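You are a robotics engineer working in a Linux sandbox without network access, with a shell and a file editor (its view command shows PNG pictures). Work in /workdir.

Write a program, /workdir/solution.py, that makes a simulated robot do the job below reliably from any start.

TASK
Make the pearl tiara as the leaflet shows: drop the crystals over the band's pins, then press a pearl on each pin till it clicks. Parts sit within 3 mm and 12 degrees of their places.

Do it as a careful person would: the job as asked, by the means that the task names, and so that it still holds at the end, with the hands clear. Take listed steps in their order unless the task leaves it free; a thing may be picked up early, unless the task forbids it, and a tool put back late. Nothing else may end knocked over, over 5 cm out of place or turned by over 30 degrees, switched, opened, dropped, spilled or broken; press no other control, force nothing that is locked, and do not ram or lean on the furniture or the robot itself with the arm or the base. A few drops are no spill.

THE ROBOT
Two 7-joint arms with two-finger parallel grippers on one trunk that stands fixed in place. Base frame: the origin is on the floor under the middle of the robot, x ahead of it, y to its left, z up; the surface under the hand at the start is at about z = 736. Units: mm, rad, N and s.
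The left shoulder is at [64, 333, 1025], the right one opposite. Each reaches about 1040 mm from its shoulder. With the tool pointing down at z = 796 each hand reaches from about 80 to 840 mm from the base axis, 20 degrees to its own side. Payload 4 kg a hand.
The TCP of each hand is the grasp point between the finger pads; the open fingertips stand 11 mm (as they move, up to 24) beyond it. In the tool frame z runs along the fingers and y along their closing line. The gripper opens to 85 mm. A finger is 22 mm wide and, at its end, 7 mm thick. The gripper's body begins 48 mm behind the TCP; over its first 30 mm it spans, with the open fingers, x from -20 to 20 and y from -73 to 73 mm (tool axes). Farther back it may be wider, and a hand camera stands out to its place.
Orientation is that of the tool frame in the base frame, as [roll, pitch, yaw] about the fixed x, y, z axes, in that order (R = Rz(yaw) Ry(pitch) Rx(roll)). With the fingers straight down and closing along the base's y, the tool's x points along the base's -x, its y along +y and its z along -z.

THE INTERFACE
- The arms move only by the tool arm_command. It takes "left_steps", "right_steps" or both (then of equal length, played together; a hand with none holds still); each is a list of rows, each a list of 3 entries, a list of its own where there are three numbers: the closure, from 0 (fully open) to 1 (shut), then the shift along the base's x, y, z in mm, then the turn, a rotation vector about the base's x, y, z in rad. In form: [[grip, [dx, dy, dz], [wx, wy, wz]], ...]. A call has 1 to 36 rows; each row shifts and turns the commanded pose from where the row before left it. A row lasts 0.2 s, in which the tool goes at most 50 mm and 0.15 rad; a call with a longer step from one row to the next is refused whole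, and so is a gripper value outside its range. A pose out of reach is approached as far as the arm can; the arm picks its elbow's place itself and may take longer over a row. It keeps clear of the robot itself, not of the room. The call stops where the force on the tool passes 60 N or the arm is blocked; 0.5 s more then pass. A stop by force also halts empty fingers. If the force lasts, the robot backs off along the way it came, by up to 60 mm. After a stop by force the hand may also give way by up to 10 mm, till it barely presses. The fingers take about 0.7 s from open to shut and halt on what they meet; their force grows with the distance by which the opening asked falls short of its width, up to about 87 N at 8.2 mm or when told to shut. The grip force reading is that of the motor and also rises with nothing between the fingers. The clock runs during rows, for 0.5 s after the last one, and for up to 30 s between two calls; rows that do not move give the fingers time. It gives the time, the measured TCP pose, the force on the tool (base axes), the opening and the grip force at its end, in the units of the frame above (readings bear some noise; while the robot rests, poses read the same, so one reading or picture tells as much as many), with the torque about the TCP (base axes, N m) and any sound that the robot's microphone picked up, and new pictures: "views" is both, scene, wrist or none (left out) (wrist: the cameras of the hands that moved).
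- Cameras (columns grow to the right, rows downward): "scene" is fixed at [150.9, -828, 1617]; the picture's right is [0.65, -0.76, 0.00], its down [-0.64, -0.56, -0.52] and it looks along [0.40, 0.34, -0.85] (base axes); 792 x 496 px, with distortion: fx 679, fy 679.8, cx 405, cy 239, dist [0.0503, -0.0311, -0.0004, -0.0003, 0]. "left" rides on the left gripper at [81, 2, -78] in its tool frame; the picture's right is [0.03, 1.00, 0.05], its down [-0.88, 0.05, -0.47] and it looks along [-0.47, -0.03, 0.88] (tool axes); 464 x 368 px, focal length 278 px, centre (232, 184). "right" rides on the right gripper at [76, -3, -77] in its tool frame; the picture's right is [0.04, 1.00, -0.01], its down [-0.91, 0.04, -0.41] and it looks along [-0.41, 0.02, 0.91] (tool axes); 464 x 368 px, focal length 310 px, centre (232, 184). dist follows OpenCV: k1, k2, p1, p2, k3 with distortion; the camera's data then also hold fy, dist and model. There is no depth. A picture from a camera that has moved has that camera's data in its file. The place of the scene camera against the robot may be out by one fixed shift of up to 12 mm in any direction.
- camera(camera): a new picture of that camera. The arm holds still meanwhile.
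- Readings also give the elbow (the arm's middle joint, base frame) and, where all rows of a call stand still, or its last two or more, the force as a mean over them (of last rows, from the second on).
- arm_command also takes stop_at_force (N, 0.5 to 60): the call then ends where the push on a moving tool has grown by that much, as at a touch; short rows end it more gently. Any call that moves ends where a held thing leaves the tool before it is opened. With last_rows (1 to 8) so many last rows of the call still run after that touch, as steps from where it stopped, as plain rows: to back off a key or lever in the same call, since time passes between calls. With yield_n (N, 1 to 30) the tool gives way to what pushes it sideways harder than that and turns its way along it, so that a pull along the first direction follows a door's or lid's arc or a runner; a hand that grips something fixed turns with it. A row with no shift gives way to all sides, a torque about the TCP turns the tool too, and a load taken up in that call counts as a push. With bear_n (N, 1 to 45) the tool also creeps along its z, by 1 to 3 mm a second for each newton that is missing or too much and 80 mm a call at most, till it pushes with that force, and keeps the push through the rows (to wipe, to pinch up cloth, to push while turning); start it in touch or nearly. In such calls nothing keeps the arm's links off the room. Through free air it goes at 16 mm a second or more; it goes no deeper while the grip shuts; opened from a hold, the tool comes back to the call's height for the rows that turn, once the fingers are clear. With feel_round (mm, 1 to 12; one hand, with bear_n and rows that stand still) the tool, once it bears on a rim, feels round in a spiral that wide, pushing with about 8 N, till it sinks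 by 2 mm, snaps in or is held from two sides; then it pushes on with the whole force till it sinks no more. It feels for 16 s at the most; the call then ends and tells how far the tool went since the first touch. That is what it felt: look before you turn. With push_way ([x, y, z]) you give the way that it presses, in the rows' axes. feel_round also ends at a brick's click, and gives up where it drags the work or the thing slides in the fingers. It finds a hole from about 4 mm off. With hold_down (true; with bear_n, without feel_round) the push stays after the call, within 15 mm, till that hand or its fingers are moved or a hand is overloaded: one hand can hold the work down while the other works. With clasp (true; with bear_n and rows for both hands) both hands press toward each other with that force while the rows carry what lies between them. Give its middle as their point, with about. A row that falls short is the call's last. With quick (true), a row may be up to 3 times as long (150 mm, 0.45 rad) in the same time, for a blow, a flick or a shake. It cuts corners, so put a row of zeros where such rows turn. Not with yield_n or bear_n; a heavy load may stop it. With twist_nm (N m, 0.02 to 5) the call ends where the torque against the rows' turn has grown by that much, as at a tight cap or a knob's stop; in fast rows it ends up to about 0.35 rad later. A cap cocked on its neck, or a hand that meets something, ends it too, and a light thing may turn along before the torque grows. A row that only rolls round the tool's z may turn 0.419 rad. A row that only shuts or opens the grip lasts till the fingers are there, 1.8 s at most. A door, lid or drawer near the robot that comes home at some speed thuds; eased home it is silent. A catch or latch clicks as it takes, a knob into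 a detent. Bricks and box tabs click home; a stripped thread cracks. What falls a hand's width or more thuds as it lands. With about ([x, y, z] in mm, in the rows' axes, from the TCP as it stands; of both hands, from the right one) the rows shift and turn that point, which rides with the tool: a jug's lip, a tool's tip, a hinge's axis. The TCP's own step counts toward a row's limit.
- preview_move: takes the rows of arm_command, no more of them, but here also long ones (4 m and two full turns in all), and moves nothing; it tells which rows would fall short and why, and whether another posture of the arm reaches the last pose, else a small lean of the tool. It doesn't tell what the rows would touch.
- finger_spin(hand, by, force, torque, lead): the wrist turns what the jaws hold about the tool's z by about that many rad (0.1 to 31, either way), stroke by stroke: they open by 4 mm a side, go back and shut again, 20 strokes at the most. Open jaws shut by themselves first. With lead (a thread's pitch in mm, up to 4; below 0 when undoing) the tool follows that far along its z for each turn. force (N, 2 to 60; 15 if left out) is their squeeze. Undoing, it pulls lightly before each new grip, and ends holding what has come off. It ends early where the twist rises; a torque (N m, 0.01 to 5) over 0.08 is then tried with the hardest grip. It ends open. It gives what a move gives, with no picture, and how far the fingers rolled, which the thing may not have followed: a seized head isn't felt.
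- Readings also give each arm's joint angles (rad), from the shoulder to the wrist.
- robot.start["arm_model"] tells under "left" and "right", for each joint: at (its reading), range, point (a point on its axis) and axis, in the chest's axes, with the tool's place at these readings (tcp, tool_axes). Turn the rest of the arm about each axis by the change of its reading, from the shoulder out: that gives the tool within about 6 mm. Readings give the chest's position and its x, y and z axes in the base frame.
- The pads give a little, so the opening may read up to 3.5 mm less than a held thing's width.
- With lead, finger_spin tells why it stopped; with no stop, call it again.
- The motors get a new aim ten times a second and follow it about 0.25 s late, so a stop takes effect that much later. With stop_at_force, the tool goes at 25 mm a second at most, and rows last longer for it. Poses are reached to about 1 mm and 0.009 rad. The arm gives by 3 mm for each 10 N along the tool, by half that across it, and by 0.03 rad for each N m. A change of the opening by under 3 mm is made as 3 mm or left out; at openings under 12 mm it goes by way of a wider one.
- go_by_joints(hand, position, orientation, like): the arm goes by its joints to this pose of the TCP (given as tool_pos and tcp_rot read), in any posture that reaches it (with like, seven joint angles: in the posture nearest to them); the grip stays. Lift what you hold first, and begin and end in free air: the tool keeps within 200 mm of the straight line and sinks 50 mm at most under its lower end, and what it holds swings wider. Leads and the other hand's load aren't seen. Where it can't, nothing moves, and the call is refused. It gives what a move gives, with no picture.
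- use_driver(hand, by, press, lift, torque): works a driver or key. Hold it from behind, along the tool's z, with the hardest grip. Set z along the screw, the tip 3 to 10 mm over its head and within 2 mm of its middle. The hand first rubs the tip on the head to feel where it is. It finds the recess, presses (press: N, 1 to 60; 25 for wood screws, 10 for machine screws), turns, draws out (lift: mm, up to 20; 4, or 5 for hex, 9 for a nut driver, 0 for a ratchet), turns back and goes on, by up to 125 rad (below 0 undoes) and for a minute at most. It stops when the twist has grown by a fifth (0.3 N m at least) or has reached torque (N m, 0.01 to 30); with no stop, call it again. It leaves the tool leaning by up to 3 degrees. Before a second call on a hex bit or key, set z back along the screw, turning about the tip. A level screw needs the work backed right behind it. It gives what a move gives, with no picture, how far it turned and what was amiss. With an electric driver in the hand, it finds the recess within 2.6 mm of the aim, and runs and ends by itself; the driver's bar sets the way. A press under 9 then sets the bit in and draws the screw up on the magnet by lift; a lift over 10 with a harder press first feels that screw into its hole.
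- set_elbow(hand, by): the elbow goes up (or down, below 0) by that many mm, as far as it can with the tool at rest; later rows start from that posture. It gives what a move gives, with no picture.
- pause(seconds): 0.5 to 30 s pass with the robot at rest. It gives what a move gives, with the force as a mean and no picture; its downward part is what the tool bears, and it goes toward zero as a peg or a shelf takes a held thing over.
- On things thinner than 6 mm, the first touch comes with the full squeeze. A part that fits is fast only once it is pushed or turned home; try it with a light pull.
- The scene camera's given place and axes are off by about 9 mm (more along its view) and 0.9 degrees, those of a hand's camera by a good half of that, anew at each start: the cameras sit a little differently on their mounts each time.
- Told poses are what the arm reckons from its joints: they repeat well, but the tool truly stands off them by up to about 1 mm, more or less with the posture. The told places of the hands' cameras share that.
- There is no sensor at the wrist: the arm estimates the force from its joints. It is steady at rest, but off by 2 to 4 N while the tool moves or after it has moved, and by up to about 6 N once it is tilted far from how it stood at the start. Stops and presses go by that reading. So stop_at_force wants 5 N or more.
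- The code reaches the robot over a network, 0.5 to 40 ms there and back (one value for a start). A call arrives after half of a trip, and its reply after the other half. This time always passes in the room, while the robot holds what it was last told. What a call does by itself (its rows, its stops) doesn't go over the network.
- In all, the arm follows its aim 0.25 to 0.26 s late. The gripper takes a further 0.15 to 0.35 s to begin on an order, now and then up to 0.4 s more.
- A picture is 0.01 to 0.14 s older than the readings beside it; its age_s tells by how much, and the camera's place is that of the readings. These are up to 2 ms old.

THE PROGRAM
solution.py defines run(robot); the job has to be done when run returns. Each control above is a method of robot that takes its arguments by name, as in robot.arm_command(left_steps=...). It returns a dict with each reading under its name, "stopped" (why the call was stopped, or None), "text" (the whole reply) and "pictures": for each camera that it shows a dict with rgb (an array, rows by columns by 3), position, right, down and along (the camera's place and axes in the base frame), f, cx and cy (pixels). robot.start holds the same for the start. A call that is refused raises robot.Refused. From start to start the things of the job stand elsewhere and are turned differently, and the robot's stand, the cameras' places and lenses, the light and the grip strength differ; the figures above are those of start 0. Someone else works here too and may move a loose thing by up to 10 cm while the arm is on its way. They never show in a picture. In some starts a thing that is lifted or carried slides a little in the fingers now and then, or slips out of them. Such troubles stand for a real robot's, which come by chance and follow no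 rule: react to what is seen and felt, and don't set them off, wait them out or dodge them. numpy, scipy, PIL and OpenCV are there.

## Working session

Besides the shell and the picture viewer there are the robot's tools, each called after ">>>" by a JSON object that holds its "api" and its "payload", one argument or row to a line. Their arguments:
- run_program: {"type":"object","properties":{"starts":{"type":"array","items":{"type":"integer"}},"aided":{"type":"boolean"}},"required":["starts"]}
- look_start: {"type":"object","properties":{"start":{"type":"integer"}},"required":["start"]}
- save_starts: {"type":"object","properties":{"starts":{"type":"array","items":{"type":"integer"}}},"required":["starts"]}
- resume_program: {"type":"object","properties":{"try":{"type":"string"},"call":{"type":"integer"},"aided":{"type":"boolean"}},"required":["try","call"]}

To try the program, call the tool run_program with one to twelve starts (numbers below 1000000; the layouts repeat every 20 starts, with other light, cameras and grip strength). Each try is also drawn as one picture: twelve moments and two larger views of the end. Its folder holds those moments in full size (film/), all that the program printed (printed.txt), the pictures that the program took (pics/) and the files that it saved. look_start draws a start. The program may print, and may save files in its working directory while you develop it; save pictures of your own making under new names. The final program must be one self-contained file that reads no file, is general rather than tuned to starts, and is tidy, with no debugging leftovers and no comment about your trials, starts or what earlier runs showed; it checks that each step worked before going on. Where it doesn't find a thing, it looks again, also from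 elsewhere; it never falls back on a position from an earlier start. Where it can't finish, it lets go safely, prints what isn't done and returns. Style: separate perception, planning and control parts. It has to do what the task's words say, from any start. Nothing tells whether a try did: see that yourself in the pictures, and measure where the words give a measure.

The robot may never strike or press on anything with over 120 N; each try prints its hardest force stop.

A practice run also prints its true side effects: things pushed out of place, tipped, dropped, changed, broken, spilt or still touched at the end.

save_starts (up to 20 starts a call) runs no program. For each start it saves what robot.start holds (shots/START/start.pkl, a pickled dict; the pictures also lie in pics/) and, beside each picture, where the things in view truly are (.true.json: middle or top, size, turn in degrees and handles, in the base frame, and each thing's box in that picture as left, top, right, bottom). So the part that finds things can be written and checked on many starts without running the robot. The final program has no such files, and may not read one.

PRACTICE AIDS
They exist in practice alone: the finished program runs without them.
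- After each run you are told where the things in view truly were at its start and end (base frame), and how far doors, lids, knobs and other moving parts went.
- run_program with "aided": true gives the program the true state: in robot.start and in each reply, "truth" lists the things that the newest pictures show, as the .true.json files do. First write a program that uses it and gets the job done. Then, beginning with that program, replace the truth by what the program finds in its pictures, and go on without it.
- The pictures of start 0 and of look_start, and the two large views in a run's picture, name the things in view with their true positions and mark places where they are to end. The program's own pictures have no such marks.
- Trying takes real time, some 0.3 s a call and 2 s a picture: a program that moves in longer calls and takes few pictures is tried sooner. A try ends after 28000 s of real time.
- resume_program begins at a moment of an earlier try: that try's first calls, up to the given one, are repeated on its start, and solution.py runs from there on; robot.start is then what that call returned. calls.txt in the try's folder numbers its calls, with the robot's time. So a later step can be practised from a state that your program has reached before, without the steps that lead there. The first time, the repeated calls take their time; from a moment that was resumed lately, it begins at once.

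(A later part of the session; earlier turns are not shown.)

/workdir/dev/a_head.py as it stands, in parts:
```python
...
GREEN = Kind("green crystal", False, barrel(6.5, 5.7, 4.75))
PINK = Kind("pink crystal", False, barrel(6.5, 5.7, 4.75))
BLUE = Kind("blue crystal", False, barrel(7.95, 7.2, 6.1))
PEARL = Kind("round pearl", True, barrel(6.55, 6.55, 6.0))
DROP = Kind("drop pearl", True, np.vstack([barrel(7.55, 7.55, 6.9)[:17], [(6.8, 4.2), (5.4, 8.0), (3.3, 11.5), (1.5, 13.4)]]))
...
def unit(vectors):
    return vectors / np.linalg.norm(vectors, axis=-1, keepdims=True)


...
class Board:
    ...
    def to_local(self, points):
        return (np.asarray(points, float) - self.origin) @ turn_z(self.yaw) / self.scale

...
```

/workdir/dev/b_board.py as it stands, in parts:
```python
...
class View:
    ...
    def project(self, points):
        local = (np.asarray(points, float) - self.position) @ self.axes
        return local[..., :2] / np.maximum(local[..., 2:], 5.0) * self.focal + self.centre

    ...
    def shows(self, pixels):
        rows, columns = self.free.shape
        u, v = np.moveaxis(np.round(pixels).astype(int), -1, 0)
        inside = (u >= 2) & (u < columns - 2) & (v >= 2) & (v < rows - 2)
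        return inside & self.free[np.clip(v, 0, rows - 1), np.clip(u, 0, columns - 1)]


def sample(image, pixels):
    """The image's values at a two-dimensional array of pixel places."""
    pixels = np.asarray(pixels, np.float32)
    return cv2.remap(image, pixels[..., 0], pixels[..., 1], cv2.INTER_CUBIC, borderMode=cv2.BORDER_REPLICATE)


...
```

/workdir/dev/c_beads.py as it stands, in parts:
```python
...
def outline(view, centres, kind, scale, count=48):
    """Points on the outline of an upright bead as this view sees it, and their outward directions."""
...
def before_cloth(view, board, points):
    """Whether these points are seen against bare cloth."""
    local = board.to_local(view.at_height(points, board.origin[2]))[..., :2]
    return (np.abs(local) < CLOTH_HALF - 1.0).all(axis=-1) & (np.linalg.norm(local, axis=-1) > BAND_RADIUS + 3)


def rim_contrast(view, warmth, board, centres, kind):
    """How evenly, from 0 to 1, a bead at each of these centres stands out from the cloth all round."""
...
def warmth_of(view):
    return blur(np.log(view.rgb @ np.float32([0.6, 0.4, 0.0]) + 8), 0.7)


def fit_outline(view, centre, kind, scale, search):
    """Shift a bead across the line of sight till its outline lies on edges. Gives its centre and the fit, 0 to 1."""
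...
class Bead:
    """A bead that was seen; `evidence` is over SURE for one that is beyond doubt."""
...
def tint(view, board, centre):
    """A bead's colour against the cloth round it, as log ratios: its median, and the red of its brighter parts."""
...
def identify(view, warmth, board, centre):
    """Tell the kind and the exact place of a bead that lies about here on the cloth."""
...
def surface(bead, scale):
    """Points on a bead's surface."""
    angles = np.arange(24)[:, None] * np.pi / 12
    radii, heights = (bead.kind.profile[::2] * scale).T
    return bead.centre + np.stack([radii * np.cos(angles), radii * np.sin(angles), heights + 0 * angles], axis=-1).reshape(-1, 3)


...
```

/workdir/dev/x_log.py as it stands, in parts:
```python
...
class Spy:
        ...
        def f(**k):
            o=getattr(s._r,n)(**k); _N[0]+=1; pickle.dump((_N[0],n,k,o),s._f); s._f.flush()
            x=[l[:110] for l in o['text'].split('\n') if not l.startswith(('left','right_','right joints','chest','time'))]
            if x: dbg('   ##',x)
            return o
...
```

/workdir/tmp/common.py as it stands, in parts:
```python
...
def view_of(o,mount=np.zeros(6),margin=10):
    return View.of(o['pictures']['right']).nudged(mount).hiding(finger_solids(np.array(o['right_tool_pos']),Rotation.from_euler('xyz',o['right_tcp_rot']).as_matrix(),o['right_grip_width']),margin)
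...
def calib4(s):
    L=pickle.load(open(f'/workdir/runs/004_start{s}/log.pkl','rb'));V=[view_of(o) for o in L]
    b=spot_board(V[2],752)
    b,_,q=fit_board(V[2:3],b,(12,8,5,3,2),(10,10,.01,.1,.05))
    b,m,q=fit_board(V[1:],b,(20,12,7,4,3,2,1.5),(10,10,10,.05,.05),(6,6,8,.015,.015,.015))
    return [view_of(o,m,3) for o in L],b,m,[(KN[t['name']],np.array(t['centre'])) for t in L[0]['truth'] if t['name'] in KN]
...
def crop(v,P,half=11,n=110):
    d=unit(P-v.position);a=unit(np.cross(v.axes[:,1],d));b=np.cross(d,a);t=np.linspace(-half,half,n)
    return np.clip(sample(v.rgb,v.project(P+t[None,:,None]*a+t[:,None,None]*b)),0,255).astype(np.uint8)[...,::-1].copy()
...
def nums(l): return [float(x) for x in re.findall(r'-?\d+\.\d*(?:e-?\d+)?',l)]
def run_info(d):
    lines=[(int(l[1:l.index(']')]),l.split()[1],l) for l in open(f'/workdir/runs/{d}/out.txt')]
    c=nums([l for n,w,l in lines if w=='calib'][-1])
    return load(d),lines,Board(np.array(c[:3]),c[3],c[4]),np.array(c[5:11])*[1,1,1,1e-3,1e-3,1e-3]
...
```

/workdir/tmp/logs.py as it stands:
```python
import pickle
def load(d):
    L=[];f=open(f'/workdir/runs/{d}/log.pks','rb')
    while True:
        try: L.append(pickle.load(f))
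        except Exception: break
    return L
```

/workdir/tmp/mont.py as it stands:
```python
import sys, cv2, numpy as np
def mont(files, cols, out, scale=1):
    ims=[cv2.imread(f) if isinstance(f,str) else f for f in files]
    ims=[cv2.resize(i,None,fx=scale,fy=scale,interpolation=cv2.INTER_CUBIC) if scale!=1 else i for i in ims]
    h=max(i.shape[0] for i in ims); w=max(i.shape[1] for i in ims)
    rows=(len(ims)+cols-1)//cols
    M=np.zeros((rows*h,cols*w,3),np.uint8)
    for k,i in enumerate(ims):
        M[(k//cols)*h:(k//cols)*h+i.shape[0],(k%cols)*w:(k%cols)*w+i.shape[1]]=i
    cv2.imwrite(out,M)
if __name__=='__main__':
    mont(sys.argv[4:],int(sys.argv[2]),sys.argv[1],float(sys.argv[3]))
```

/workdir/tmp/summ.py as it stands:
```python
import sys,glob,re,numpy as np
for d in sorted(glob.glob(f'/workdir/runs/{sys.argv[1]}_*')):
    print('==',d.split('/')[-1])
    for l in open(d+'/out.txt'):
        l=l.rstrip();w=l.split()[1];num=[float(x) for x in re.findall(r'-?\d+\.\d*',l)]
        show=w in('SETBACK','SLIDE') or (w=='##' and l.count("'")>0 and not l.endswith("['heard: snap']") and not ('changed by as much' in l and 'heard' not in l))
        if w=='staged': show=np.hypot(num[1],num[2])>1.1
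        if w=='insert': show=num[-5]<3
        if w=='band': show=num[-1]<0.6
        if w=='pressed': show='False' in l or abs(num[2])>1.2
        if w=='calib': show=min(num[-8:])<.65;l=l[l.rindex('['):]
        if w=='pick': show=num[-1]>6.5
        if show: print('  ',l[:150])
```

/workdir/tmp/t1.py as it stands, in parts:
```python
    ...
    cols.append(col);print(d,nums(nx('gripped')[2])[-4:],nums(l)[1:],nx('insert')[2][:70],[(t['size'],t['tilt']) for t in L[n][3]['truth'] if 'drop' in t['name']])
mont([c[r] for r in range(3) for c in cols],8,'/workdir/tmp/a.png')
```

>>> {"api": "run_program", "payload": {
  "starts": [24,27,29,31,32,34,36,37,38,39]
}}

```text
start 24: the program ran to its end; ended at 583 s after 463 calls; force stops 0; side effects: none; picture: runs/010_start24/film.png
truly, at the start (base frame, mm): green tiara crystal middle [583.0, -399.0, 756.0], turned -102.0 degrees; green tiara crystal middle [573.0, -666.0, 756.0], turned 92.0 degrees; pink tiara crystal middle [608.0, -680.0, 756.0], turned -128.0 degrees; large blue tiara crystal middle [530.0, -346.0, 757.0], turned -51.0 degrees; large blue tiara crystal middle [556.0, -619.0, 757.0], turned -88.0 degrees; green tiara crystal middle [502.0, -342.0, 756.0], turned -50.0 degrees; pink tiara crystal middle [666.0, -602.0, 756.0], turned 5.0 degrees; green tiara crystal middle [638.0, -660.0, 756.0], turned -169.0 degrees; round tiara pearl middle [630.0, -372.0, 757.0], turned 15.0 degrees; round tiara pearl middle [719.0, -583.0, 757.0], turned 135.0 degrees; round tiara pearl middle [604.0, -636.0, 757.0], turned -19.0 degrees; tiara drop pearl middle [519.0, -437.0, 761.0], turned -155.0 degrees; round tiara pearl middle [628.0, -343.0, 757.0], turned -1.0 degrees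; round tiara pearl middle [714.0, -623.0, 757.0], turned -158.0 degrees; round tiara pearl middle [566.0, -375.0, 757.0], turned -171.0 degrees; tiara band middle [588.0, -507.0, 772.0], turned -77.0 degrees
truly, at the end (base frame, mm): green tiara crystal middle [558.0, -467.0, 767.0], turned -135.0 degrees; green tiara crystal middle [560.0, -541.0, 767.0], turned 172.0 degrees; pink tiara crystal middle [561.0, -540.0, 776.0], turned -45.0 degrees; large blue tiara crystal middle [549.0, -517.0, 781.0], turned 4.0 degrees; large blue tiara crystal middle [550.0, -517.0, 769.0], turned -32.0 degrees; green tiara crystal middle [548.0, -491.0, 767.0], turned -14.0 degrees; pink tiara crystal middle [548.0, -491.0, 776.0], turned 38.0 degrees; green tiara crystal middle [581.0, -558.0, 767.0], turned 123.0 degrees; round tiara pearl middle [558.0, -466.0, 778.0], turned 13.0 degrees; round tiara pearl middle [577.0, -448.0, 769.0], turned 119.0 degrees; round tiara pearl middle [548.0, -491.0, 787.0], turned 12.0 degrees; tiara drop pearl middle [549.0, -517.0, 797.0], turned -97.0 degrees; round tiara pearl middle [606.0, -564.0, 769.0], turned -53.0 degrees; round tiara pearl middle [581.0, -557.0, 778.0], turned 133.0 degrees; round tiara pearl middle [561.0, -540.0, 787.0], turned -90.0 degrees; tiara band middle [589.0, -507.0, 772.0], turned -76.0 degrees
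The tiara is finished.

start 27: the program ran to its end; ended at 581 s after 468 calls; force stops 0; side effects: none; picture: runs/010_start27/film.png
truly, at the start (base frame, mm): green tiara crystal middle [491.0, -344.0, 762.0], turned 70.0 degrees; green tiara crystal middle [549.0, -387.0, 762.0], turned -55.0 degrees; pink tiara crystal middle [525.0, -366.0, 762.0], turned 166.0 degrees; large blue tiara crystal middle [566.0, -618.0, 764.0], turned -175.0 degrees; large blue tiara crystal middle [521.0, -635.0, 764.0], turned -41.0 degrees; green tiara crystal middle [626.0, -339.0, 762.0], turned -144.0 degrees; pink tiara crystal middle [586.0, -663.0, 762.0], turned -158.0 degrees; green tiara crystal middle [580.0, -376.0, 762.0], turned -68.0 degrees; round tiara pearl middle [471.0, -687.0, 764.0], turned -175.0 degrees; round tiara pearl middle [498.0, -605.0, 764.0], turned -118.0 degrees; round tiara pearl middle [624.0, -388.0, 764.0], turned -167.0 degrees; tiara drop pearl middle [490.0, -395.0, 768.0], turned -90.0 degrees; round tiara pearl middle [600.0, -632.0, 764.0], turned 9.0 degrees; round tiara pearl middle [625.0, -676.0, 764.0], turned 96.0 degrees; round tiara pearl middle [527.0, -669.0, 764.0], turned 50.0 degrees; green leaf stone middle [489.0, 19.0, 763.0], turned -97.0 degrees
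truly, at the end (base frame, mm): green tiara crystal middle [517.0, -564.0, 774.0], turned 155.0 degrees; green tiara crystal middle [507.0, -490.0, 774.0], turned 5.0 degrees; pink tiara crystal middle [502.0, -542.0, 783.0], turned -121.0 degrees; large blue tiara crystal middle [499.0, -515.0, 787.0], turned -127.0 degrees; large blue tiara crystal middle [499.0, -515.0, 775.0], turned -24.0 degrees; green tiara crystal middle [524.0, -469.0, 774.0], turned -155.0 degrees; pink tiara crystal middle [507.0, -490.0, 783.0], turned -145.0 degrees; round tiara pearl middle [507.0, -489.0, 794.0], turned -161.0 degrees; round tiara pearl middle [524.0, -469.0, 785.0], turned -128.0 degrees; round tiara pearl middle [503.0, -542.0, 794.0], turned -106.0 degrees; tiara drop pearl middle [499.0, -515.0, 804.0], turned -52.0 degrees; round tiara pearl middle [539.0, -579.0, 775.0], turned -62.0 degrees; round tiara pearl middle [548.0, -457.0, 775.0], turned 62.0 degrees; round tiara pearl middle [517.0, -564.0, 785.0], turned 136.0 degrees; tiara band middle [541.0, -518.0, 779.0], turned -94.0 degrees; blue project board middle [563.0, -520.0, 756.0], turned -94.0 degrees
The tiara is finished.

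start 29: the program ran to its end; ended at 566 s after 471 calls; force stops 0; side effects: none; picture: runs/010_start29/film.png
truly, at the start (base frame, mm): green tiara crystal middle [559.0, -640.0, 752.0], turned 26.0 degrees; green tiara crystal middle [490.0, -596.0, 752.0], turned 7.0 degrees; pink tiara crystal middle [683.0, -324.0, 752.0], turned 85.0 degrees; large blue tiara crystal middle [555.0, -343.0, 753.0], turned -88.0 degrees; large blue tiara crystal middle [583.0, -574.0, 753.0], turned -139.0 degrees; green tiara crystal middle [621.0, -612.0, 752.0], turned 28.0 degrees; pink tiara crystal middle [543.0, -579.0, 752.0], turned 24.0 degrees; green tiara crystal middle [629.0, -651.0, 752.0], turned 129.0 degrees; round tiara pearl middle [624.0, -382.0, 753.0], turned -167.0 degrees; round tiara pearl middle [575.0, -301.0, 753.0], turned 60.0 degrees; round tiara pearl middle [528.0, -291.0, 753.0], turned -47.0 degrees; tiara drop pearl middle [520.0, -350.0, 757.0], turned -136.0 degrees; round tiara pearl middle [675.0, -349.0, 753.0], turned -141.0 degrees; round tiara pearl middle [598.0, -622.0, 753.0], turned 84.0 degrees; round tiara pearl middle [512.0, -632.0, 753.0], turned -71.0 degrees; green leaf stone middle [397.0, -63.0, 753.0], turned -80.0 degrees
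truly, at the end (base frame, mm): green tiara crystal middle [531.0, -497.0, 763.0], turned 84.0 degrees; green tiara crystal middle [538.0, -446.0, 763.0], turned 19.0 degrees; pink tiara crystal middle [538.0, -446.0, 772.0], turned 94.0 degrees; large blue tiara crystal middle [529.0, -471.0, 764.0], turned -55.0 degrees; large blue tiara crystal middle [529.0, -470.0, 777.0], turned -104.0 degrees; green tiara crystal middle [556.0, -426.0, 763.0], turned 20.0 degrees; pink tiara crystal middle [532.0, -497.0, 772.0], turned 83.0 degrees; green tiara crystal middle [544.0, -520.0, 763.0], turned -150.0 degrees; round tiara pearl middle [566.0, -537.0, 764.0], turned 123.0 degrees; round tiara pearl middle [556.0, -426.0, 774.0], turned 47.0 degrees; round tiara pearl middle [581.0, -416.0, 764.0], turned -84.0 degrees; tiara drop pearl middle [529.0, -471.0, 793.0], turned -101.0 degrees; round tiara pearl middle [532.0, -497.0, 783.0], turned -83.0 degrees; round tiara pearl middle [538.0, -446.0, 783.0], turned 95.0 degrees; round tiara pearl middle [544.0, -521.0, 774.0], turned 12.0 degrees; tiara band middle [570.0, -476.0, 768.0], turned -97.0 degrees
The tiara is finished.

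start 31: the program ran to its end; ended at 623 s after 502 calls; force stops 0; side effects: none; picture: runs/010_start31/film.png
truly, at the start (base frame, mm): green tiara crystal middle [715.0, -510.0, 763.0], turned 89.0 degrees; green tiara crystal middle [734.0, -220.0, 763.0], turned -147.0 degrees; pink tiara crystal middle [643.0, -268.0, 763.0], turned 43.0 degrees; large blue tiara crystal middle [649.0, -231.0, 764.0], turned 87.0 degrees; large blue tiara crystal middle [601.0, -536.0, 764.0], turned 51.0 degrees; green tiara crystal middle [765.0, -500.0, 763.0], turned 87.0 degrees; pink tiara crystal middle [639.0, -516.0, 763.0], turned 27.0 degrees; green tiara crystal middle [582.0, -256.0, 763.0], turned -139.0 degrees; round tiara pearl middle [696.0, -280.0, 764.0], turned -93.0 degrees; round tiara pearl middle [648.0, -591.0, 764.0], turned -169.0 degrees; round tiara pearl middle [713.0, -260.0, 764.0], turned -12.0 degrees; tiara drop pearl middle [580.0, -291.0, 768.0], turned -161.0 degrees; round tiara pearl middle [616.0, -579.0, 764.0], turned -159.0 degrees; round tiara pearl middle [749.0, -585.0, 764.0], turned 34.0 degrees; round tiara pearl middle [697.0, -575.0, 764.0], turned -120.0 degrees; blue petal stone middle [465.0, -71.0, 763.0], turned -108.0 degrees
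truly, at the end (base frame, mm): green tiara crystal middle [617.0, -444.0, 774.0], turned 159.0 degrees; green tiara crystal middle [627.0, -367.0, 774.0], turned -146.0 degrees; pink tiara crystal middle [618.0, -445.0, 784.0], turned 112.0 degrees; large blue tiara crystal middle [610.0, -418.0, 776.0], turned 133.0 degrees; large blue tiara crystal middle [609.0, -418.0, 789.0], turned 99.0 degrees; green tiara crystal middle [613.0, -391.0, 774.0], turned 121.0 degrees; pink tiara crystal middle [613.0, -390.0, 784.0], turned 50.0 degrees; green tiara crystal middle [636.0, -466.0, 774.0], turned -51.0 degrees; round tiara pearl middle [613.0, -391.0, 796.0], turned -70.0 degrees; round tiara pearl middle [661.0, -477.0, 776.0], turned 129.0 degrees; round tiara pearl middle [617.0, -445.0, 796.0], turned 59.0 degrees; tiara drop pearl middle [609.0, -418.0, 806.0], turned -114.0 degrees; round tiara pearl middle [627.0, -367.0, 786.0], turned -140.0 degrees; round tiara pearl middle [650.0, -351.0, 776.0], turned 25.0 degrees; round tiara pearl middle [636.0, -466.0, 786.0], turned -26.0 degrees; tiara band middle [652.0, -414.0, 779.0], turned -85.0 degrees
The tiara is finished.

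start 32: the program ran to its end; ended at 598 s after 483 calls; force stops 0; side effects: none; picture: runs/010_start32/film.png
truly, at the start (base frame, mm): green tiara crystal middle [454.0, -630.0, 765.0], turned -6.0 degrees; green tiara crystal middle [610.0, -642.0, 765.0], turned 138.0 degrees; pink tiara crystal middle [647.0, -323.0, 765.0], turned 159.0 degrees; large blue tiara crystal middle [527.0, -347.0, 766.0], turned 37.0 degrees; large blue tiara crystal middle [657.0, -368.0, 766.0], turned -77.0 degrees; green tiara crystal middle [580.0, -304.0, 765.0], turned -67.0 degrees; pink tiara crystal middle [541.0, -659.0, 765.0], turned -79.0 degrees; green tiara crystal middle [626.0, -358.0, 765.0], turned 128.0 degrees; round tiara pearl middle [502.0, -610.0, 766.0], turned -109.0 degrees; round tiara pearl middle [469.0, -581.0, 766.0], turned 0.0 degrees; round tiara pearl middle [535.0, -319.0, 766.0], turned -48.0 degrees; tiara drop pearl middle [601.0, -667.0, 770.0], turned 125.0 degrees; round tiara pearl middle [555.0, -607.0, 766.0], turned 125.0 degrees; round tiara pearl middle [567.0, -371.0, 766.0], turned -55.0 degrees; round tiara pearl middle [505.0, -644.0, 766.0], turned -59.0 degrees; brooch frame middle [561.0, -24.0, 774.0], turned -65.0 degrees
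truly, at the end (base frame, mm): green tiara crystal middle [503.0, -508.0, 776.0], turned 54.0 degrees; green tiara crystal middle [531.0, -436.0, 776.0], turned 122.0 degrees; pink tiara crystal middle [503.0, -508.0, 786.0], turned -145.0 degrees; large blue tiara crystal middle [503.0, -481.0, 778.0], turned 70.0 degrees; large blue tiara crystal middle [502.0, -480.0, 790.0], turned -45.0 degrees; green tiara crystal middle [516.0, -532.0, 776.0], turned 12.0 degrees; pink tiara crystal middle [512.0, -455.0, 786.0], turned -68.0 degrees; green tiara crystal middle [512.0, -456.0, 776.0], turned 165.0 degrees; round tiara pearl middle [537.0, -549.0, 778.0], turned 176.0 degrees; round tiara pearl middle [504.0, -508.0, 797.0], turned 56.0 degrees; round tiara pearl middle [516.0, -532.0, 787.0], turned 32.0 degrees; tiara drop pearl middle [502.0, -481.0, 807.0], turned 156.0 degrees; round tiara pearl middle [531.0, -436.0, 787.0], turned 110.0 degrees; round tiara pearl middle [512.0, -455.0, 797.0], turned -47.0 degrees; round tiara pearl middle [557.0, -427.0, 778.0], turned -98.0 degrees; tiara band middle [544.0, -487.0, 781.0], turned -99.0 degrees
Pin +1: the green crystal was not at its place.
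Pin +2: the green crystal was not at its place.
The tiara is finished.

start 34: the program ran to its end; ended at 618 s after 507 calls; force stops 0; side effects: none; picture: runs/010_start34/film.png
truly, at the start (base frame, mm): green tiara crystal middle [525.0, -686.0, 755.0], turned 91.0 degrees; green tiara crystal middle [649.0, -365.0, 755.0], turned -69.0 degrees; pink tiara crystal middle [626.0, -672.0, 755.0], turned 102.0 degrees; large blue tiara crystal middle [651.0, -322.0, 756.0], turned -159.0 degrees; large blue tiara crystal middle [546.0, -390.0, 756.0], turned 131.0 degrees; green tiara crystal middle [591.0, -609.0, 755.0], turned -65.0 degrees; pink tiara crystal middle [531.0, -321.0, 755.0], turned -83.0 degrees; green tiara crystal middle [581.0, -669.0, 755.0], turned 5.0 degrees; round tiara pearl middle [582.0, -364.0, 756.0], turned 35.0 degrees; round tiara pearl middle [482.0, -657.0, 756.0], turned 67.0 degrees; round tiara pearl middle [497.0, -352.0, 756.0], turned 86.0 degrees; tiara drop pearl middle [474.0, -368.0, 761.0], turned -178.0 degrees; round tiara pearl middle [483.0, -605.0, 756.0], turned -93.0 degrees; round tiara pearl middle [647.0, -614.0, 756.0], turned -16.0 degrees; round tiara pearl middle [533.0, -594.0, 756.0], turned -134.0 degrees; tiara band middle [536.0, -503.0, 772.0], turned -93.0 degrees
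truly, at the end (base frame, mm): green tiara crystal middle [502.0, -474.0, 767.0], turned 105.0 degrees; green tiara crystal middle [514.0, -551.0, 767.0], turned 8.0 degrees; pink tiara crystal middle [501.0, -474.0, 776.0], turned 119.0 degrees; large blue tiara crystal middle [495.0, -501.0, 781.0], turned -121.0 degrees; large blue tiara crystal middle [494.0, -501.0, 768.0], turned 166.0 degrees; green tiara crystal middle [519.0, -452.0, 767.0], turned -72.0 degrees; pink tiara crystal middle [499.0, -529.0, 776.0], turned -18.0 degrees; green tiara crystal middle [499.0, -528.0, 767.0], turned 69.0 degrees; round tiara pearl middle [519.0, -452.0, 778.0], turned 26.0 degrees; round tiara pearl middle [514.0, -552.0, 778.0], turned 150.0 degrees; round tiara pearl middle [498.0, -528.0, 788.0], turned 150.0 degrees; tiara drop pearl middle [494.0, -501.0, 798.0], turned -139.0 degrees; round tiara pearl middle [501.0, -474.0, 788.0], turned -78.0 degrees; round tiara pearl middle [543.0, -440.0, 768.0], turned -49.0 degrees; round tiara pearl middle [537.0, -567.0, 768.0], turned 143.0 degrees; tiara band middle [537.0, -503.0, 772.0], turned -93.0 degrees
The tiara is finished.

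start 36: the program ran to its end; ended at 549 s after 449 calls; force stops 0; side effects: none; picture: runs/010_start36/film.png
truly, at the start (base frame, mm): green tiara crystal middle [572.0, -596.0, 750.0], turned -55.0 degrees; green tiara crystal middle [621.0, -295.0, 750.0], turned -96.0 degrees; pink tiara crystal middle [593.0, -266.0, 750.0], turned 25.0 degrees; large blue tiara crystal middle [663.0, -574.0, 752.0], turned -32.0 degrees; large blue tiara crystal middle [630.0, -549.0, 752.0], turned -77.0 degrees; green tiara crystal middle [709.0, -578.0, 750.0], turned -37.0 degrees; pink tiara crystal middle [736.0, -339.0, 750.0], turned -26.0 degrees; green tiara crystal middle [689.0, -615.0, 750.0], turned 78.0 degrees; round tiara pearl middle [718.0, -295.0, 752.0], turned 42.0 degrees; round tiara pearl middle [657.0, -544.0, 752.0], turned -138.0 degrees; round tiara pearl middle [643.0, -270.0, 752.0], turned 3.0 degrees; tiara drop pearl middle [589.0, -305.0, 756.0], turned -179.0 degrees; round tiara pearl middle [615.0, -578.0, 752.0], turned 36.0 degrees; round tiara pearl middle [752.0, -283.0, 752.0], turned 1.0 degrees; round tiara pearl middle [573.0, -560.0, 752.0], turned -15.0 degrees; blue petal stone middle [434.0, -77.0, 751.0], turned -111.0 degrees
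truly, at the end (base frame, mm): green tiara crystal middle [600.0, -449.0, 762.0], turned 6.0 degrees; green tiara crystal middle [614.0, -473.0, 762.0], turned -13.0 degrees; pink tiara crystal middle [600.0, -450.0, 772.0], turned 86.0 degrees; large blue tiara crystal middle [598.0, -423.0, 776.0], turned -14.0 degrees; large blue tiara crystal middle [597.0, -422.0, 763.0], turned -38.0 degrees; pink tiara crystal middle [606.0, -397.0, 772.0], turned -14.0 degrees; green tiara crystal middle [624.0, -377.0, 762.0], turned 69.0 degrees; round tiara pearl middle [635.0, -489.0, 764.0], turned -28.0 degrees; round tiara pearl middle [649.0, -366.0, 764.0], turned -174.0 degrees; round tiara pearl middle [613.0, -473.0, 773.0], turned 87.0 degrees; tiara drop pearl middle [597.0, -423.0, 793.0], turned -143.0 degrees; round tiara pearl middle [600.0, -450.0, 783.0], turned 96.0 degrees; round tiara pearl middle [624.0, -377.0, 773.0], turned -12.0 degrees; round tiara pearl middle [606.0, -397.0, 783.0], turned -3.0 degrees; tiara band middle [639.0, -427.0, 767.0], turned -96.0 degrees; blue project board middle [662.0, -429.0, 744.0], turned -96.0 degrees
The tiara is finished.

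start 37: the program ran to its end; ended at 603 s after 486 calls; force stops 0; side effects: none; picture: runs/010_start37/film.png
truly, at the start (base frame, mm): green tiara crystal middle [711.0, -274.0, 761.0], turned 90.0 degrees; green tiara crystal middle [663.0, -248.0, 761.0], turned 51.0 degrees; pink tiara crystal middle [743.0, -595.0, 761.0], turned -89.0 degrees; large blue tiara crystal middle [679.0, -593.0, 762.0], turned -160.0 degrees; large blue tiara crystal middle [643.0, -576.0, 762.0], turned 1.0 degrees; green tiara crystal middle [682.0, -549.0, 761.0], turned -128.0 degrees; pink tiara crystal middle [747.0, -522.0, 761.0], turned -50.0 degrees; green tiara crystal middle [649.0, -538.0, 761.0], turned -20.0 degrees; round tiara pearl middle [799.0, -516.0, 762.0], turned 158.0 degrees; round tiara pearl middle [628.0, -294.0, 762.0], turned -62.0 degrees; round tiara pearl middle [601.0, -253.0, 762.0], turned -57.0 degrees; tiara drop pearl middle [612.0, -334.0, 766.0], turned -160.0 degrees; round tiara pearl middle [784.0, -570.0, 762.0], turned 162.0 degrees; round tiara pearl middle [716.0, -245.0, 762.0], turned -90.0 degrees; round tiara pearl middle [740.0, -269.0, 762.0], turned 60.0 degrees; green leaf stone middle [604.0, -115.0, 761.0], turned -8.0 degrees
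truly, at the end (base frame, mm): green tiara crystal middle [643.0, -456.0, 772.0], turned 170.0 degrees; green tiara crystal middle [663.0, -476.0, 772.0], turned -17.0 degrees; pink tiara crystal middle [636.0, -403.0, 782.0], turned -2.0 degrees; large blue tiara crystal middle [634.0, -431.0, 774.0], turned -93.0 degrees; large blue tiara crystal middle [634.0, -431.0, 786.0], turned 51.0 degrees; green tiara crystal middle [635.0, -403.0, 772.0], turned -88.0 degrees; pink tiara crystal middle [643.0, -456.0, 782.0], turned 25.0 degrees; green tiara crystal middle [648.0, -378.0, 772.0], turned -14.0 degrees; round tiara pearl middle [689.0, -486.0, 774.0], turned 145.0 degrees; round tiara pearl middle [644.0, -456.0, 794.0], turned 13.0 degrees; round tiara pearl middle [648.0, -378.0, 784.0], turned -53.0 degrees; tiara drop pearl middle [634.0, -430.0, 804.0], turned -109.0 degrees; round tiara pearl middle [669.0, -361.0, 774.0], turned -169.0 degrees; round tiara pearl middle [635.0, -403.0, 794.0], turned -103.0 degrees; round tiara pearl middle [663.0, -476.0, 784.0], turned -10.0 degrees; tiara band middle [676.0, -424.0, 777.0], turned -81.0 degrees
Pin -1: the round pearl was not at its place.
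The tiara is finished.

start 38: the program ran to its end; ended at 519 s after 340 calls; force stops 0; side effects: none; picture: runs/010_start38/film.png
truly, at the start (base frame, mm): green tiara crystal middle [513.0, -633.0, 756.0], turned -4.0 degrees; green tiara crystal middle [581.0, -585.0, 756.0], turned 104.0 degrees; pink tiara crystal middle [669.0, -578.0, 756.0], turned -13.0 degrees; large blue tiara crystal middle [497.0, -370.0, 758.0], turned -129.0 degrees; large blue tiara crystal middle [498.0, -279.0, 758.0], turned 84.0 degrees; green tiara crystal middle [588.0, -336.0, 756.0], turned -85.0 degrees; pink tiara crystal middle [532.0, -585.0, 756.0], turned 106.0 degrees; green tiara crystal middle [533.0, -330.0, 756.0], turned -4.0 degrees; round tiara pearl middle [623.0, -344.0, 758.0], turned 148.0 degrees; round tiara pearl middle [544.0, -290.0, 758.0], turned -174.0 degrees; round tiara pearl middle [535.0, -661.0, 758.0], turned -139.0 degrees; tiara drop pearl middle [633.0, -289.0, 762.0], turned -54.0 degrees; round tiara pearl middle [616.0, -636.0, 758.0], turned -88.0 degrees; round tiara pearl middle [659.0, -622.0, 758.0], turned -121.0 degrees; round tiara pearl middle [479.0, -578.0, 758.0], turned 3.0 degrees; tiara band middle [551.0, -467.0, 773.0], turned -90.0 degrees
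truly, at the end (base frame, mm): green tiara crystal middle [529.0, -415.0, 768.0], turned -37.0 degrees; green tiara crystal middle [512.0, -494.0, 768.0], turned 169.0 degrees; pink tiara crystal middle [512.0, -438.0, 778.0], turned 7.0 degrees; large blue tiara crystal middle [507.0, -466.0, 770.0], turned -87.0 degrees; large blue tiara crystal middle [507.0, -466.0, 783.0], turned 124.0 degrees; green tiara crystal middle [513.0, -438.0, 768.0], turned -64.0 degrees; pink tiara crystal middle [512.0, -493.0, 778.0], turned 171.0 degrees; green tiara crystal middle [529.0, -516.0, 769.0], turned 84.0 degrees; round tiara pearl middle [623.0, -344.0, 758.0], turned 148.0 degrees; round tiara pearl middle [544.0, -290.0, 758.0], turned -174.0 degrees; round tiara pearl middle [535.0, -661.0, 758.0], turned -139.0 degrees; tiara drop pearl middle [633.0, -289.0, 762.0], turned -54.0 degrees; round tiara pearl middle [616.0, -636.0, 758.0], turned -88.0 degrees; round tiara pearl middle [659.0, -622.0, 758.0], turned -121.0 degrees; round tiara pearl middle [479.0, -578.0, 758.0], turned 3.0 degrees; tiara band middle [550.0, -466.0, 773.0], turned -91.0 degrees
Pin +0: no drop pearl was found.
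Pin +0: no drop pearl was found.
Pin +0: no drop pearl was found.
Pin +0: no drop pearl was found.
Pin +0: no drop pearl was found.
Pin +0: no drop pearl was found.
Pin +0: no drop pearl was found.
Pin +0: no drop pearl was found.
Stopped: the drop pearl could not be put on pin +0. Not done: drop pearl on pin +0, round pearl on pin -1, round pearl on pin +1, round pearl on pin -2, round pearl on pin +2, round pearl on pin -3, round pearl on pin +3.

start 39: the program ran to its end; ended at 595 s after 489 calls; force stops 0; side effects: none; picture: runs/010_start39/film.png
truly, at the start (base frame, mm): green tiara crystal middle [467.0, -595.0, 759.0], turned 10.0 degrees; green tiara crystal middle [622.0, -367.0, 759.0], turned 138.0 degrees; pink tiara crystal middle [533.0, -632.0, 759.0], turned 32.0 degrees; large blue tiara crystal middle [620.0, -611.0, 760.0], turned 29.0 degrees; large blue tiara crystal middle [536.0, -381.0, 760.0], turned -110.0 degrees; green tiara crystal middle [611.0, -670.0, 759.0], turned -56.0 degrees; pink tiara crystal middle [475.0, -315.0, 759.0], turned 58.0 degrees; green tiara crystal middle [521.0, -663.0, 759.0], turned 22.0 degrees; round tiara pearl middle [527.0, -356.0, 760.0], turned -151.0 degrees; round tiara pearl middle [513.0, -599.0, 760.0], turned -58.0 degrees; round tiara pearl middle [560.0, -652.0, 760.0], turned 133.0 degrees; tiara drop pearl middle [467.0, -379.0, 764.0], turned 152.0 degrees; round tiara pearl middle [592.0, -371.0, 760.0], turned -106.0 degrees; round tiara pearl middle [603.0, -405.0, 760.0], turned 13.0 degrees; round tiara pearl middle [463.0, -666.0, 760.0], turned 44.0 degrees; green leaf stone middle [400.0, -27.0, 760.0], turned -50.0 degrees
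truly, at the end (base frame, mm): green tiara crystal middle [496.0, -554.0, 770.0], turned 96.0 degrees; green tiara crystal middle [504.0, -457.0, 770.0], turned 133.0 degrees; pink tiara crystal middle [487.0, -478.0, 780.0], turned 85.0 degrees; large blue tiara crystal middle [478.0, -504.0, 772.0], turned 67.0 degrees; large blue tiara crystal middle [478.0, -504.0, 784.0], turned -107.0 degrees; green tiara crystal middle [482.0, -531.0, 770.0], turned 6.0 degrees; pink tiara crystal middle [482.0, -530.0, 780.0], turned 119.0 degrees; green tiara crystal middle [486.0, -477.0, 770.0], turned 34.0 degrees; round tiara pearl middle [529.0, -446.0, 772.0], turned 175.0 degrees; round tiara pearl middle [496.0, -554.0, 782.0], turned 28.0 degrees; round tiara pearl middle [487.0, -478.0, 791.0], turned 147.0 degrees; tiara drop pearl middle [479.0, -504.0, 801.0], turned -170.0 degrees; round tiara pearl middle [519.0, -570.0, 772.0], turned -176.0 degrees; round tiara pearl middle [505.0, -457.0, 782.0], turned -3.0 degrees; round tiara pearl middle [482.0, -531.0, 791.0], turned 105.0 degrees; tiara band middle [521.0, -507.0, 775.0], turned -95.0 degrees
Pin -1: the round pearl was not at its place.
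The tiara is finished.
```

```bash
cd /workdir && python3 tmp/summ.py 010 | head -100
```

```text
== 010_start24
== 010_start27
   [242] staged 0.0 [ 0.14 -1.21  0.01] 0.31
   [398] pressed 0.0 0.0 1.44 [0.  1.1 2.7] True
== 010_start29
   [205] staged 0.0 [ 1.09 -0.83 -0.  ] 0.3
== 010_start31
   [59] staged 0.0 [-0.4 -1.1  0. ] 0.53
== 010_start32
   [34] staged 0.0 [ 1.   -0.65 -0.  ] 0.39
   [61] staged 0.0 [0.59 1.17 0.  ] 0.31
   [110] SETBACK the green crystal was not at its place
   [143] SETBACK the green crystal was not at its place
== 010_start34
   [34] staged 0.0 [0.48 1.18 0.  ] 0.38
   [373] pressed 0.0 0.0 4.93 [-3.8  0.9 15.8] False
== 010_start36
   [57] staged 0.0 [ 0.98  0.62 -0.  ] 0.33
   [109] staged 0.0 [ 1.06 -0.49 -0.  ] 0.37
== 010_start37
   [92] staged 0.0 [-0.37  1.06  0.01] 0.27
   [194] staged 0.0 [-0.75  1.15  0.  ] 0.25
   [275] SETBACK the round pearl was not at its place
== 010_start38
   [33] staged 0.0 [ 1.1  -1.16  0.01] 0.41
   [92] staged 0.0 [ 0.9  -1.21 -0.  ] 0.25
   [194] staged 0.0 [-0.43 -1.02 -0.  ] 0.26
   [254] SETBACK no drop pearl was found
   [266] SETBACK no drop pearl was found
   [278] SETBACK no drop pearl was found
   [290] SETBACK no drop pearl was found
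   [302] SETBACK no drop pearl was found
   [314] SETBACK no drop pearl was found
   [326] SETBACK no drop pearl was found
   [338] SETBACK no drop pearl was found
== 010_start39
   [31] staged 0.0 [ 0.91  1.01 -0.  ] 0.43
   [286] SETBACK the round pearl was not at its place
```

```bash
cd /workdir && cat > tmp/ds.py <<'E'
exec(open('/workdir/tmp/common.py').read())
K={'drop':DROP,'round':PEARL,'blue':BLUE,'green':GREEN,'pink':PINK}
def sightings(d):
    L,lines,b,m=run_info(d);beads=[];use=set()
    nc=[n for n,w,l in lines if w=='calib'][-1];use={nc,nc-12}|{n for n,w,l in lines if w=='seen'}
    for i,(n,w,l) in enumerate(lines):
        if w=='pick': pk=l
        if w=='close': beads.append((pk.split()[2],np.array(nums(pk)[:3])+nums(l)[:3],n))
    if d=='010_start38':
        use={n for n in use if n<255}
        beads+=[('round',np.array([x,y,b.origin[2]+6*b.scale]),999) for x,y in((623,-344),(544,-290),(535,-661),(616,-636),(659,-622),(479,-578))]+[('drop',np.array([633,-289,b.origin[2]+6.9*b.scale]),999)]
    for n in sorted(use):
        v=view_of(L[n][3],m,3)
        yield n,v,b,[(k,P) for k,P,t in beads if t>=n]
E
cat > tmp/t2.py <<'E'
exec(open('/workdir/tmp/ds.py').read())
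rows=[];ims=[]
for d in sorted(os.listdir('/workdir/runs')):
    if d[:3]<'008' or not os.path.exists(f'/workdir/runs/{d}/log.pks'): continue
    for n,v,b,beads in sightings(d):
        w=warmth_of(v)
        for k,P in beads:
            if not v.shows(v.project(surface(Bead(K[k],P,0),1.2))).all() or unit(v.position-P)[2]<.62: continue
            fits={kk:fit_outline(v,P,K[kk],b.scale,2.0) for kk in('green','blue','round','drop')}
            (r,g,bl),shine=tint(v,b,max(fits.values(),key=lambda f:f[1])[0]);B=identify(v,w,b,P)
            rows.append((d,n,k,B.kind.name.split()[0],B.evidence,shine,r-g,g-bl,*[f[1] for f in fits.values()]))
            if B.kind is not K[k]:
                im=crop(v,P,14,110);cv2.putText(im,d[9:]+k[:2]+'>'+B.kind.name[:2],(2,12),0,.45,(0,255,255));ims.append(im)
pickle.dump(rows,open('/workdir/tmp/rows.pkl','wb'))
import collections
print(collections.Counter((r[0],r[2],r[3]) for r in rows if r[2]!=r[3]))
for k in K:
    A=np.array([r[4:] for r in rows if r[2]==k]);A=np.c_[A[:,:4],A[:,5]-A[:,4],A[:,7]-A[:,6]];print(k,len(A),A.min(0),np.median(A,0),A.max(0))
if ims: mont(ims[:36],12,'/workdir/tmp/a.png')
E
time python3 tmp/t2.py; grep -B3 SETBACK runs/010_start3[279]/out.txt | grep pick | cut -c6-100; sed -n '/\[373\] pressed/,+4p' runs/010_start34/out.txt;  grep gripped runs/010_start34/out.txt | awk '{printf "%d ", $4}'
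```

```text
Counter({('010_start39', 'round', 'blue'): 4, ('010_start37', 'round', 'blue'): 2, ('008_start2', 'pink', 'round'): 1, ('009_start13', 'pink', 'round'): 1, ('010_start27', 'pink', 'round'): 1, ('010_start32', 'green', 'round'): 1, ('010_start34', 'round', 'pink'): 1, ('010_start34', 'drop', 'pink'): 1})
drop 77 [ 0.78  0.54  0.13  0.25 -0.15  0.06] [1.8  1.23 0.23 0.5  0.09 0.28] [1.95 1.56 0.35 0.68 0.36 0.52]
round 546 [-0.08  0.05 -0.01 -0.01 -0.63 -0.63] [ 1.86  1.27  0.16  0.39 -0.47 -0.46] [1.99 1.63 0.25 0.53 0.01 0.07]
blue 101 [ 0.98  0.12 -0.05  0.08  0.06 -0.06] [1.7  0.36 0.   0.14 0.32 0.12] [1.92 0.65 0.05 0.21 0.51 0.28]
green 183 [ 0.95  0.16 -0.07  0.21 -0.62 -0.55] [ 1.68  0.4  -0.02  0.31 -0.42 -0.37] [ 1.94  0.79  0.04  0.4  -0.11 -0.11]
pink 135 [ 0.96  0.27  0.13  0.07 -0.67 -0.53] [ 1.68  0.48  0.19  0.19 -0.42 -0.37] [ 1.96  1.08  0.28  0.27 -0.12 -0.05]
010_start32/out.txt-[107] pick green crystal [ 610.16 -641.99  764.97] yaw 53.0 lean 0.0 cost 0
010_start32/out.txt-[140] pick green crystal [ 610.23 -641.88  764.97] yaw 53.0 lean 0.0 cost 0
010_start37/out.txt-[272] pick round pearl [ 600.57 -254.02  760.78] yaw 48.0 lean 0.0 cost 0.0
010_start39/out.txt-[283] pick round pearl [ 527.06 -356.81  760.4 ] yaw 48.0 lean 0.0 cost 0.0
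[373] pressed 0.0 0.0 4.93 [-3.8  0.9 15.8] False
[392]    ## ['heard: snap']
[392] pressed 0.0 0.0 0.22 [-3.8  2.5 17.6] True
[396] check [ 0.21 -0.23 -0.16] 0.64 [ 513.79 -551.72  777.91]
[396] pick round pearl [ 582.74 -364.58  756.18] yaw 48.0 lean 0.0 cost 0.02
34 31 33 33 30 35 34 31 29 32 29 30 32 37 30 
real	0m47.114s
user	0m42.479s
sys	0m4.380s
```

View /workdir/tmp/a.png

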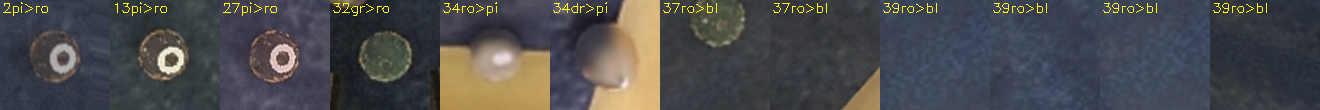

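```bash
cd /workdir && cat > tmp/t1.py <<'E'
exec(open('/workdir/tmp/ds.py').read())
L,lines,b,m=run_info('010_start38');P=np.array([633,-289,b.origin[2]+7.2]);ims=[]
for n in (18,244,246,248,250,252,254):
    v=view_of(L[n][3],m,3)
    if v.shows(v.project(P)):
        w=warmth_of(v);B=identify(v,w,b,P);print(n,b.to_local(P),unit(v.position-P)[2],[rim_contrast(v,w,b,P[None],k)[0].round(2) for k in(BLUE,PEARL,DROP)],B.kind.name,B.evidence)
        ims.append(bgr(v))
mont(ims[:3],3,'/workdir/tmp/a.png')
E
python3 tmp/t1.py
cat > tmp/t3.py <<'E'
exec(open('/workdir/tmp/ds.py').read())
rows=[]
for d in sorted(os.listdir('/workdir/runs')):
    if d[:3]<'008' or not os.path.exists(f'/workdir/runs/{d}/log.pks'): continue
    for n,v,b,beads in sightings(d):
        for k,P in beads:
            if not v.shows(v.project(surface(Bead(K[k],P,0),1.2))).all() or unit(v.position-P)[2]<.62: continue
            c,f=fit_outline(v,P,K[k],b.scale,2.0)
            if f<.3: continue
            o=outline(v,c,GREEN,b.scale)[1][:,None];pts=c+o*np.arange(0,15.1,.5)[:,None]*b.scale
            rows.append((d,n,k,sample(v.rgb,v.project(pts)),v.shows(v.project(pts))&before_cloth(v,b,pts)))
pickle.dump(rows,open('/workdir/tmp/polar.pkl','wb'))
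E
python3 tmp/t3.py
cat > tmp/t4.py <<'E'
import pickle,numpy as np
np.set_printoptions(precision=2,suppress=True,linewidth=200)
R=pickle.load(open('/workdir/tmp/polar.pkl','rb'));F=[];Y=[]
for d,n,k,I,U in R:
    I=np.maximum(I,1);cl=np.median(I[:,20:][U[:,20:]|~U[:,20:].any()],0);r=np.log(I[...,0]);e={'blue':15,'drop':14}.get(k,12)
    inner=r[:,2:9];rim=r[:,e-1:e+2]
    F.append([np.median(inner)-np.log(cl[0]),np.percentile(inner,30)-np.log(cl[0]),np.median(inner)-np.median(rim.max(1)),np.percentile(inner,35)-np.percentile(rim.max(1),35)]);Y.append(k)
F=np.array(F);Y=np.array(Y);F=np.c_[F,F[:,1]+2*F[:,3]]
for k in set(Y): print(k,F[Y==k].min(0),np.percentile(F[Y==k],1,axis=0),np.percentile(F[Y==k],99,axis=0),F[Y==k].max(0))
E
python3 tmp/t4.py
```

```text
18 [ 54.24 169.13   6.84] 0.7235034406353252 [np.float64(0.44), np.float64(0.73), np.float64(0.98)] drop pearl 1.5249834078012625
drop [ 0.73  0.51 -0.12  0.25  1.12] [ 0.76  0.53 -0.06  0.27  1.24] [1.52 1.49 0.85 0.9  3.15] [1.52 1.49 0.87 0.92 3.22]
green [ 0.15  0.07 -0.59 -0.52 -0.82] [ 0.16  0.08 -0.55 -0.49 -0.73] [ 0.69  0.65 -0.16 -0.14  0.05] [ 0.72  0.68 -0.13 -0.11  0.11]
pink [ 0.18  0.11 -0.56 -0.52 -0.81] [ 0.18  0.13 -0.55 -0.5  -0.7 ] [ 0.65  0.59 -0.13 -0.13  0.15] [ 0.68  0.63 -0.   -0.09  0.16]
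blue [ 0.08  0.03 -0.7  -0.64 -1.2 ] [ 0.11  0.04 -0.68 -0.59 -1.11] [ 0.57  0.53 -0.25 -0.23 -0.19] [ 0.59  0.56 -0.19 -0.22 -0.18]
round [ 0.79  0.72 -0.04  0.13  1.32] [0.86 0.8  0.05 0.18 1.52] [1.57 1.5  0.47 0.79 2.81] [1.63 1.58 0.55 0.86 3.  ]
```

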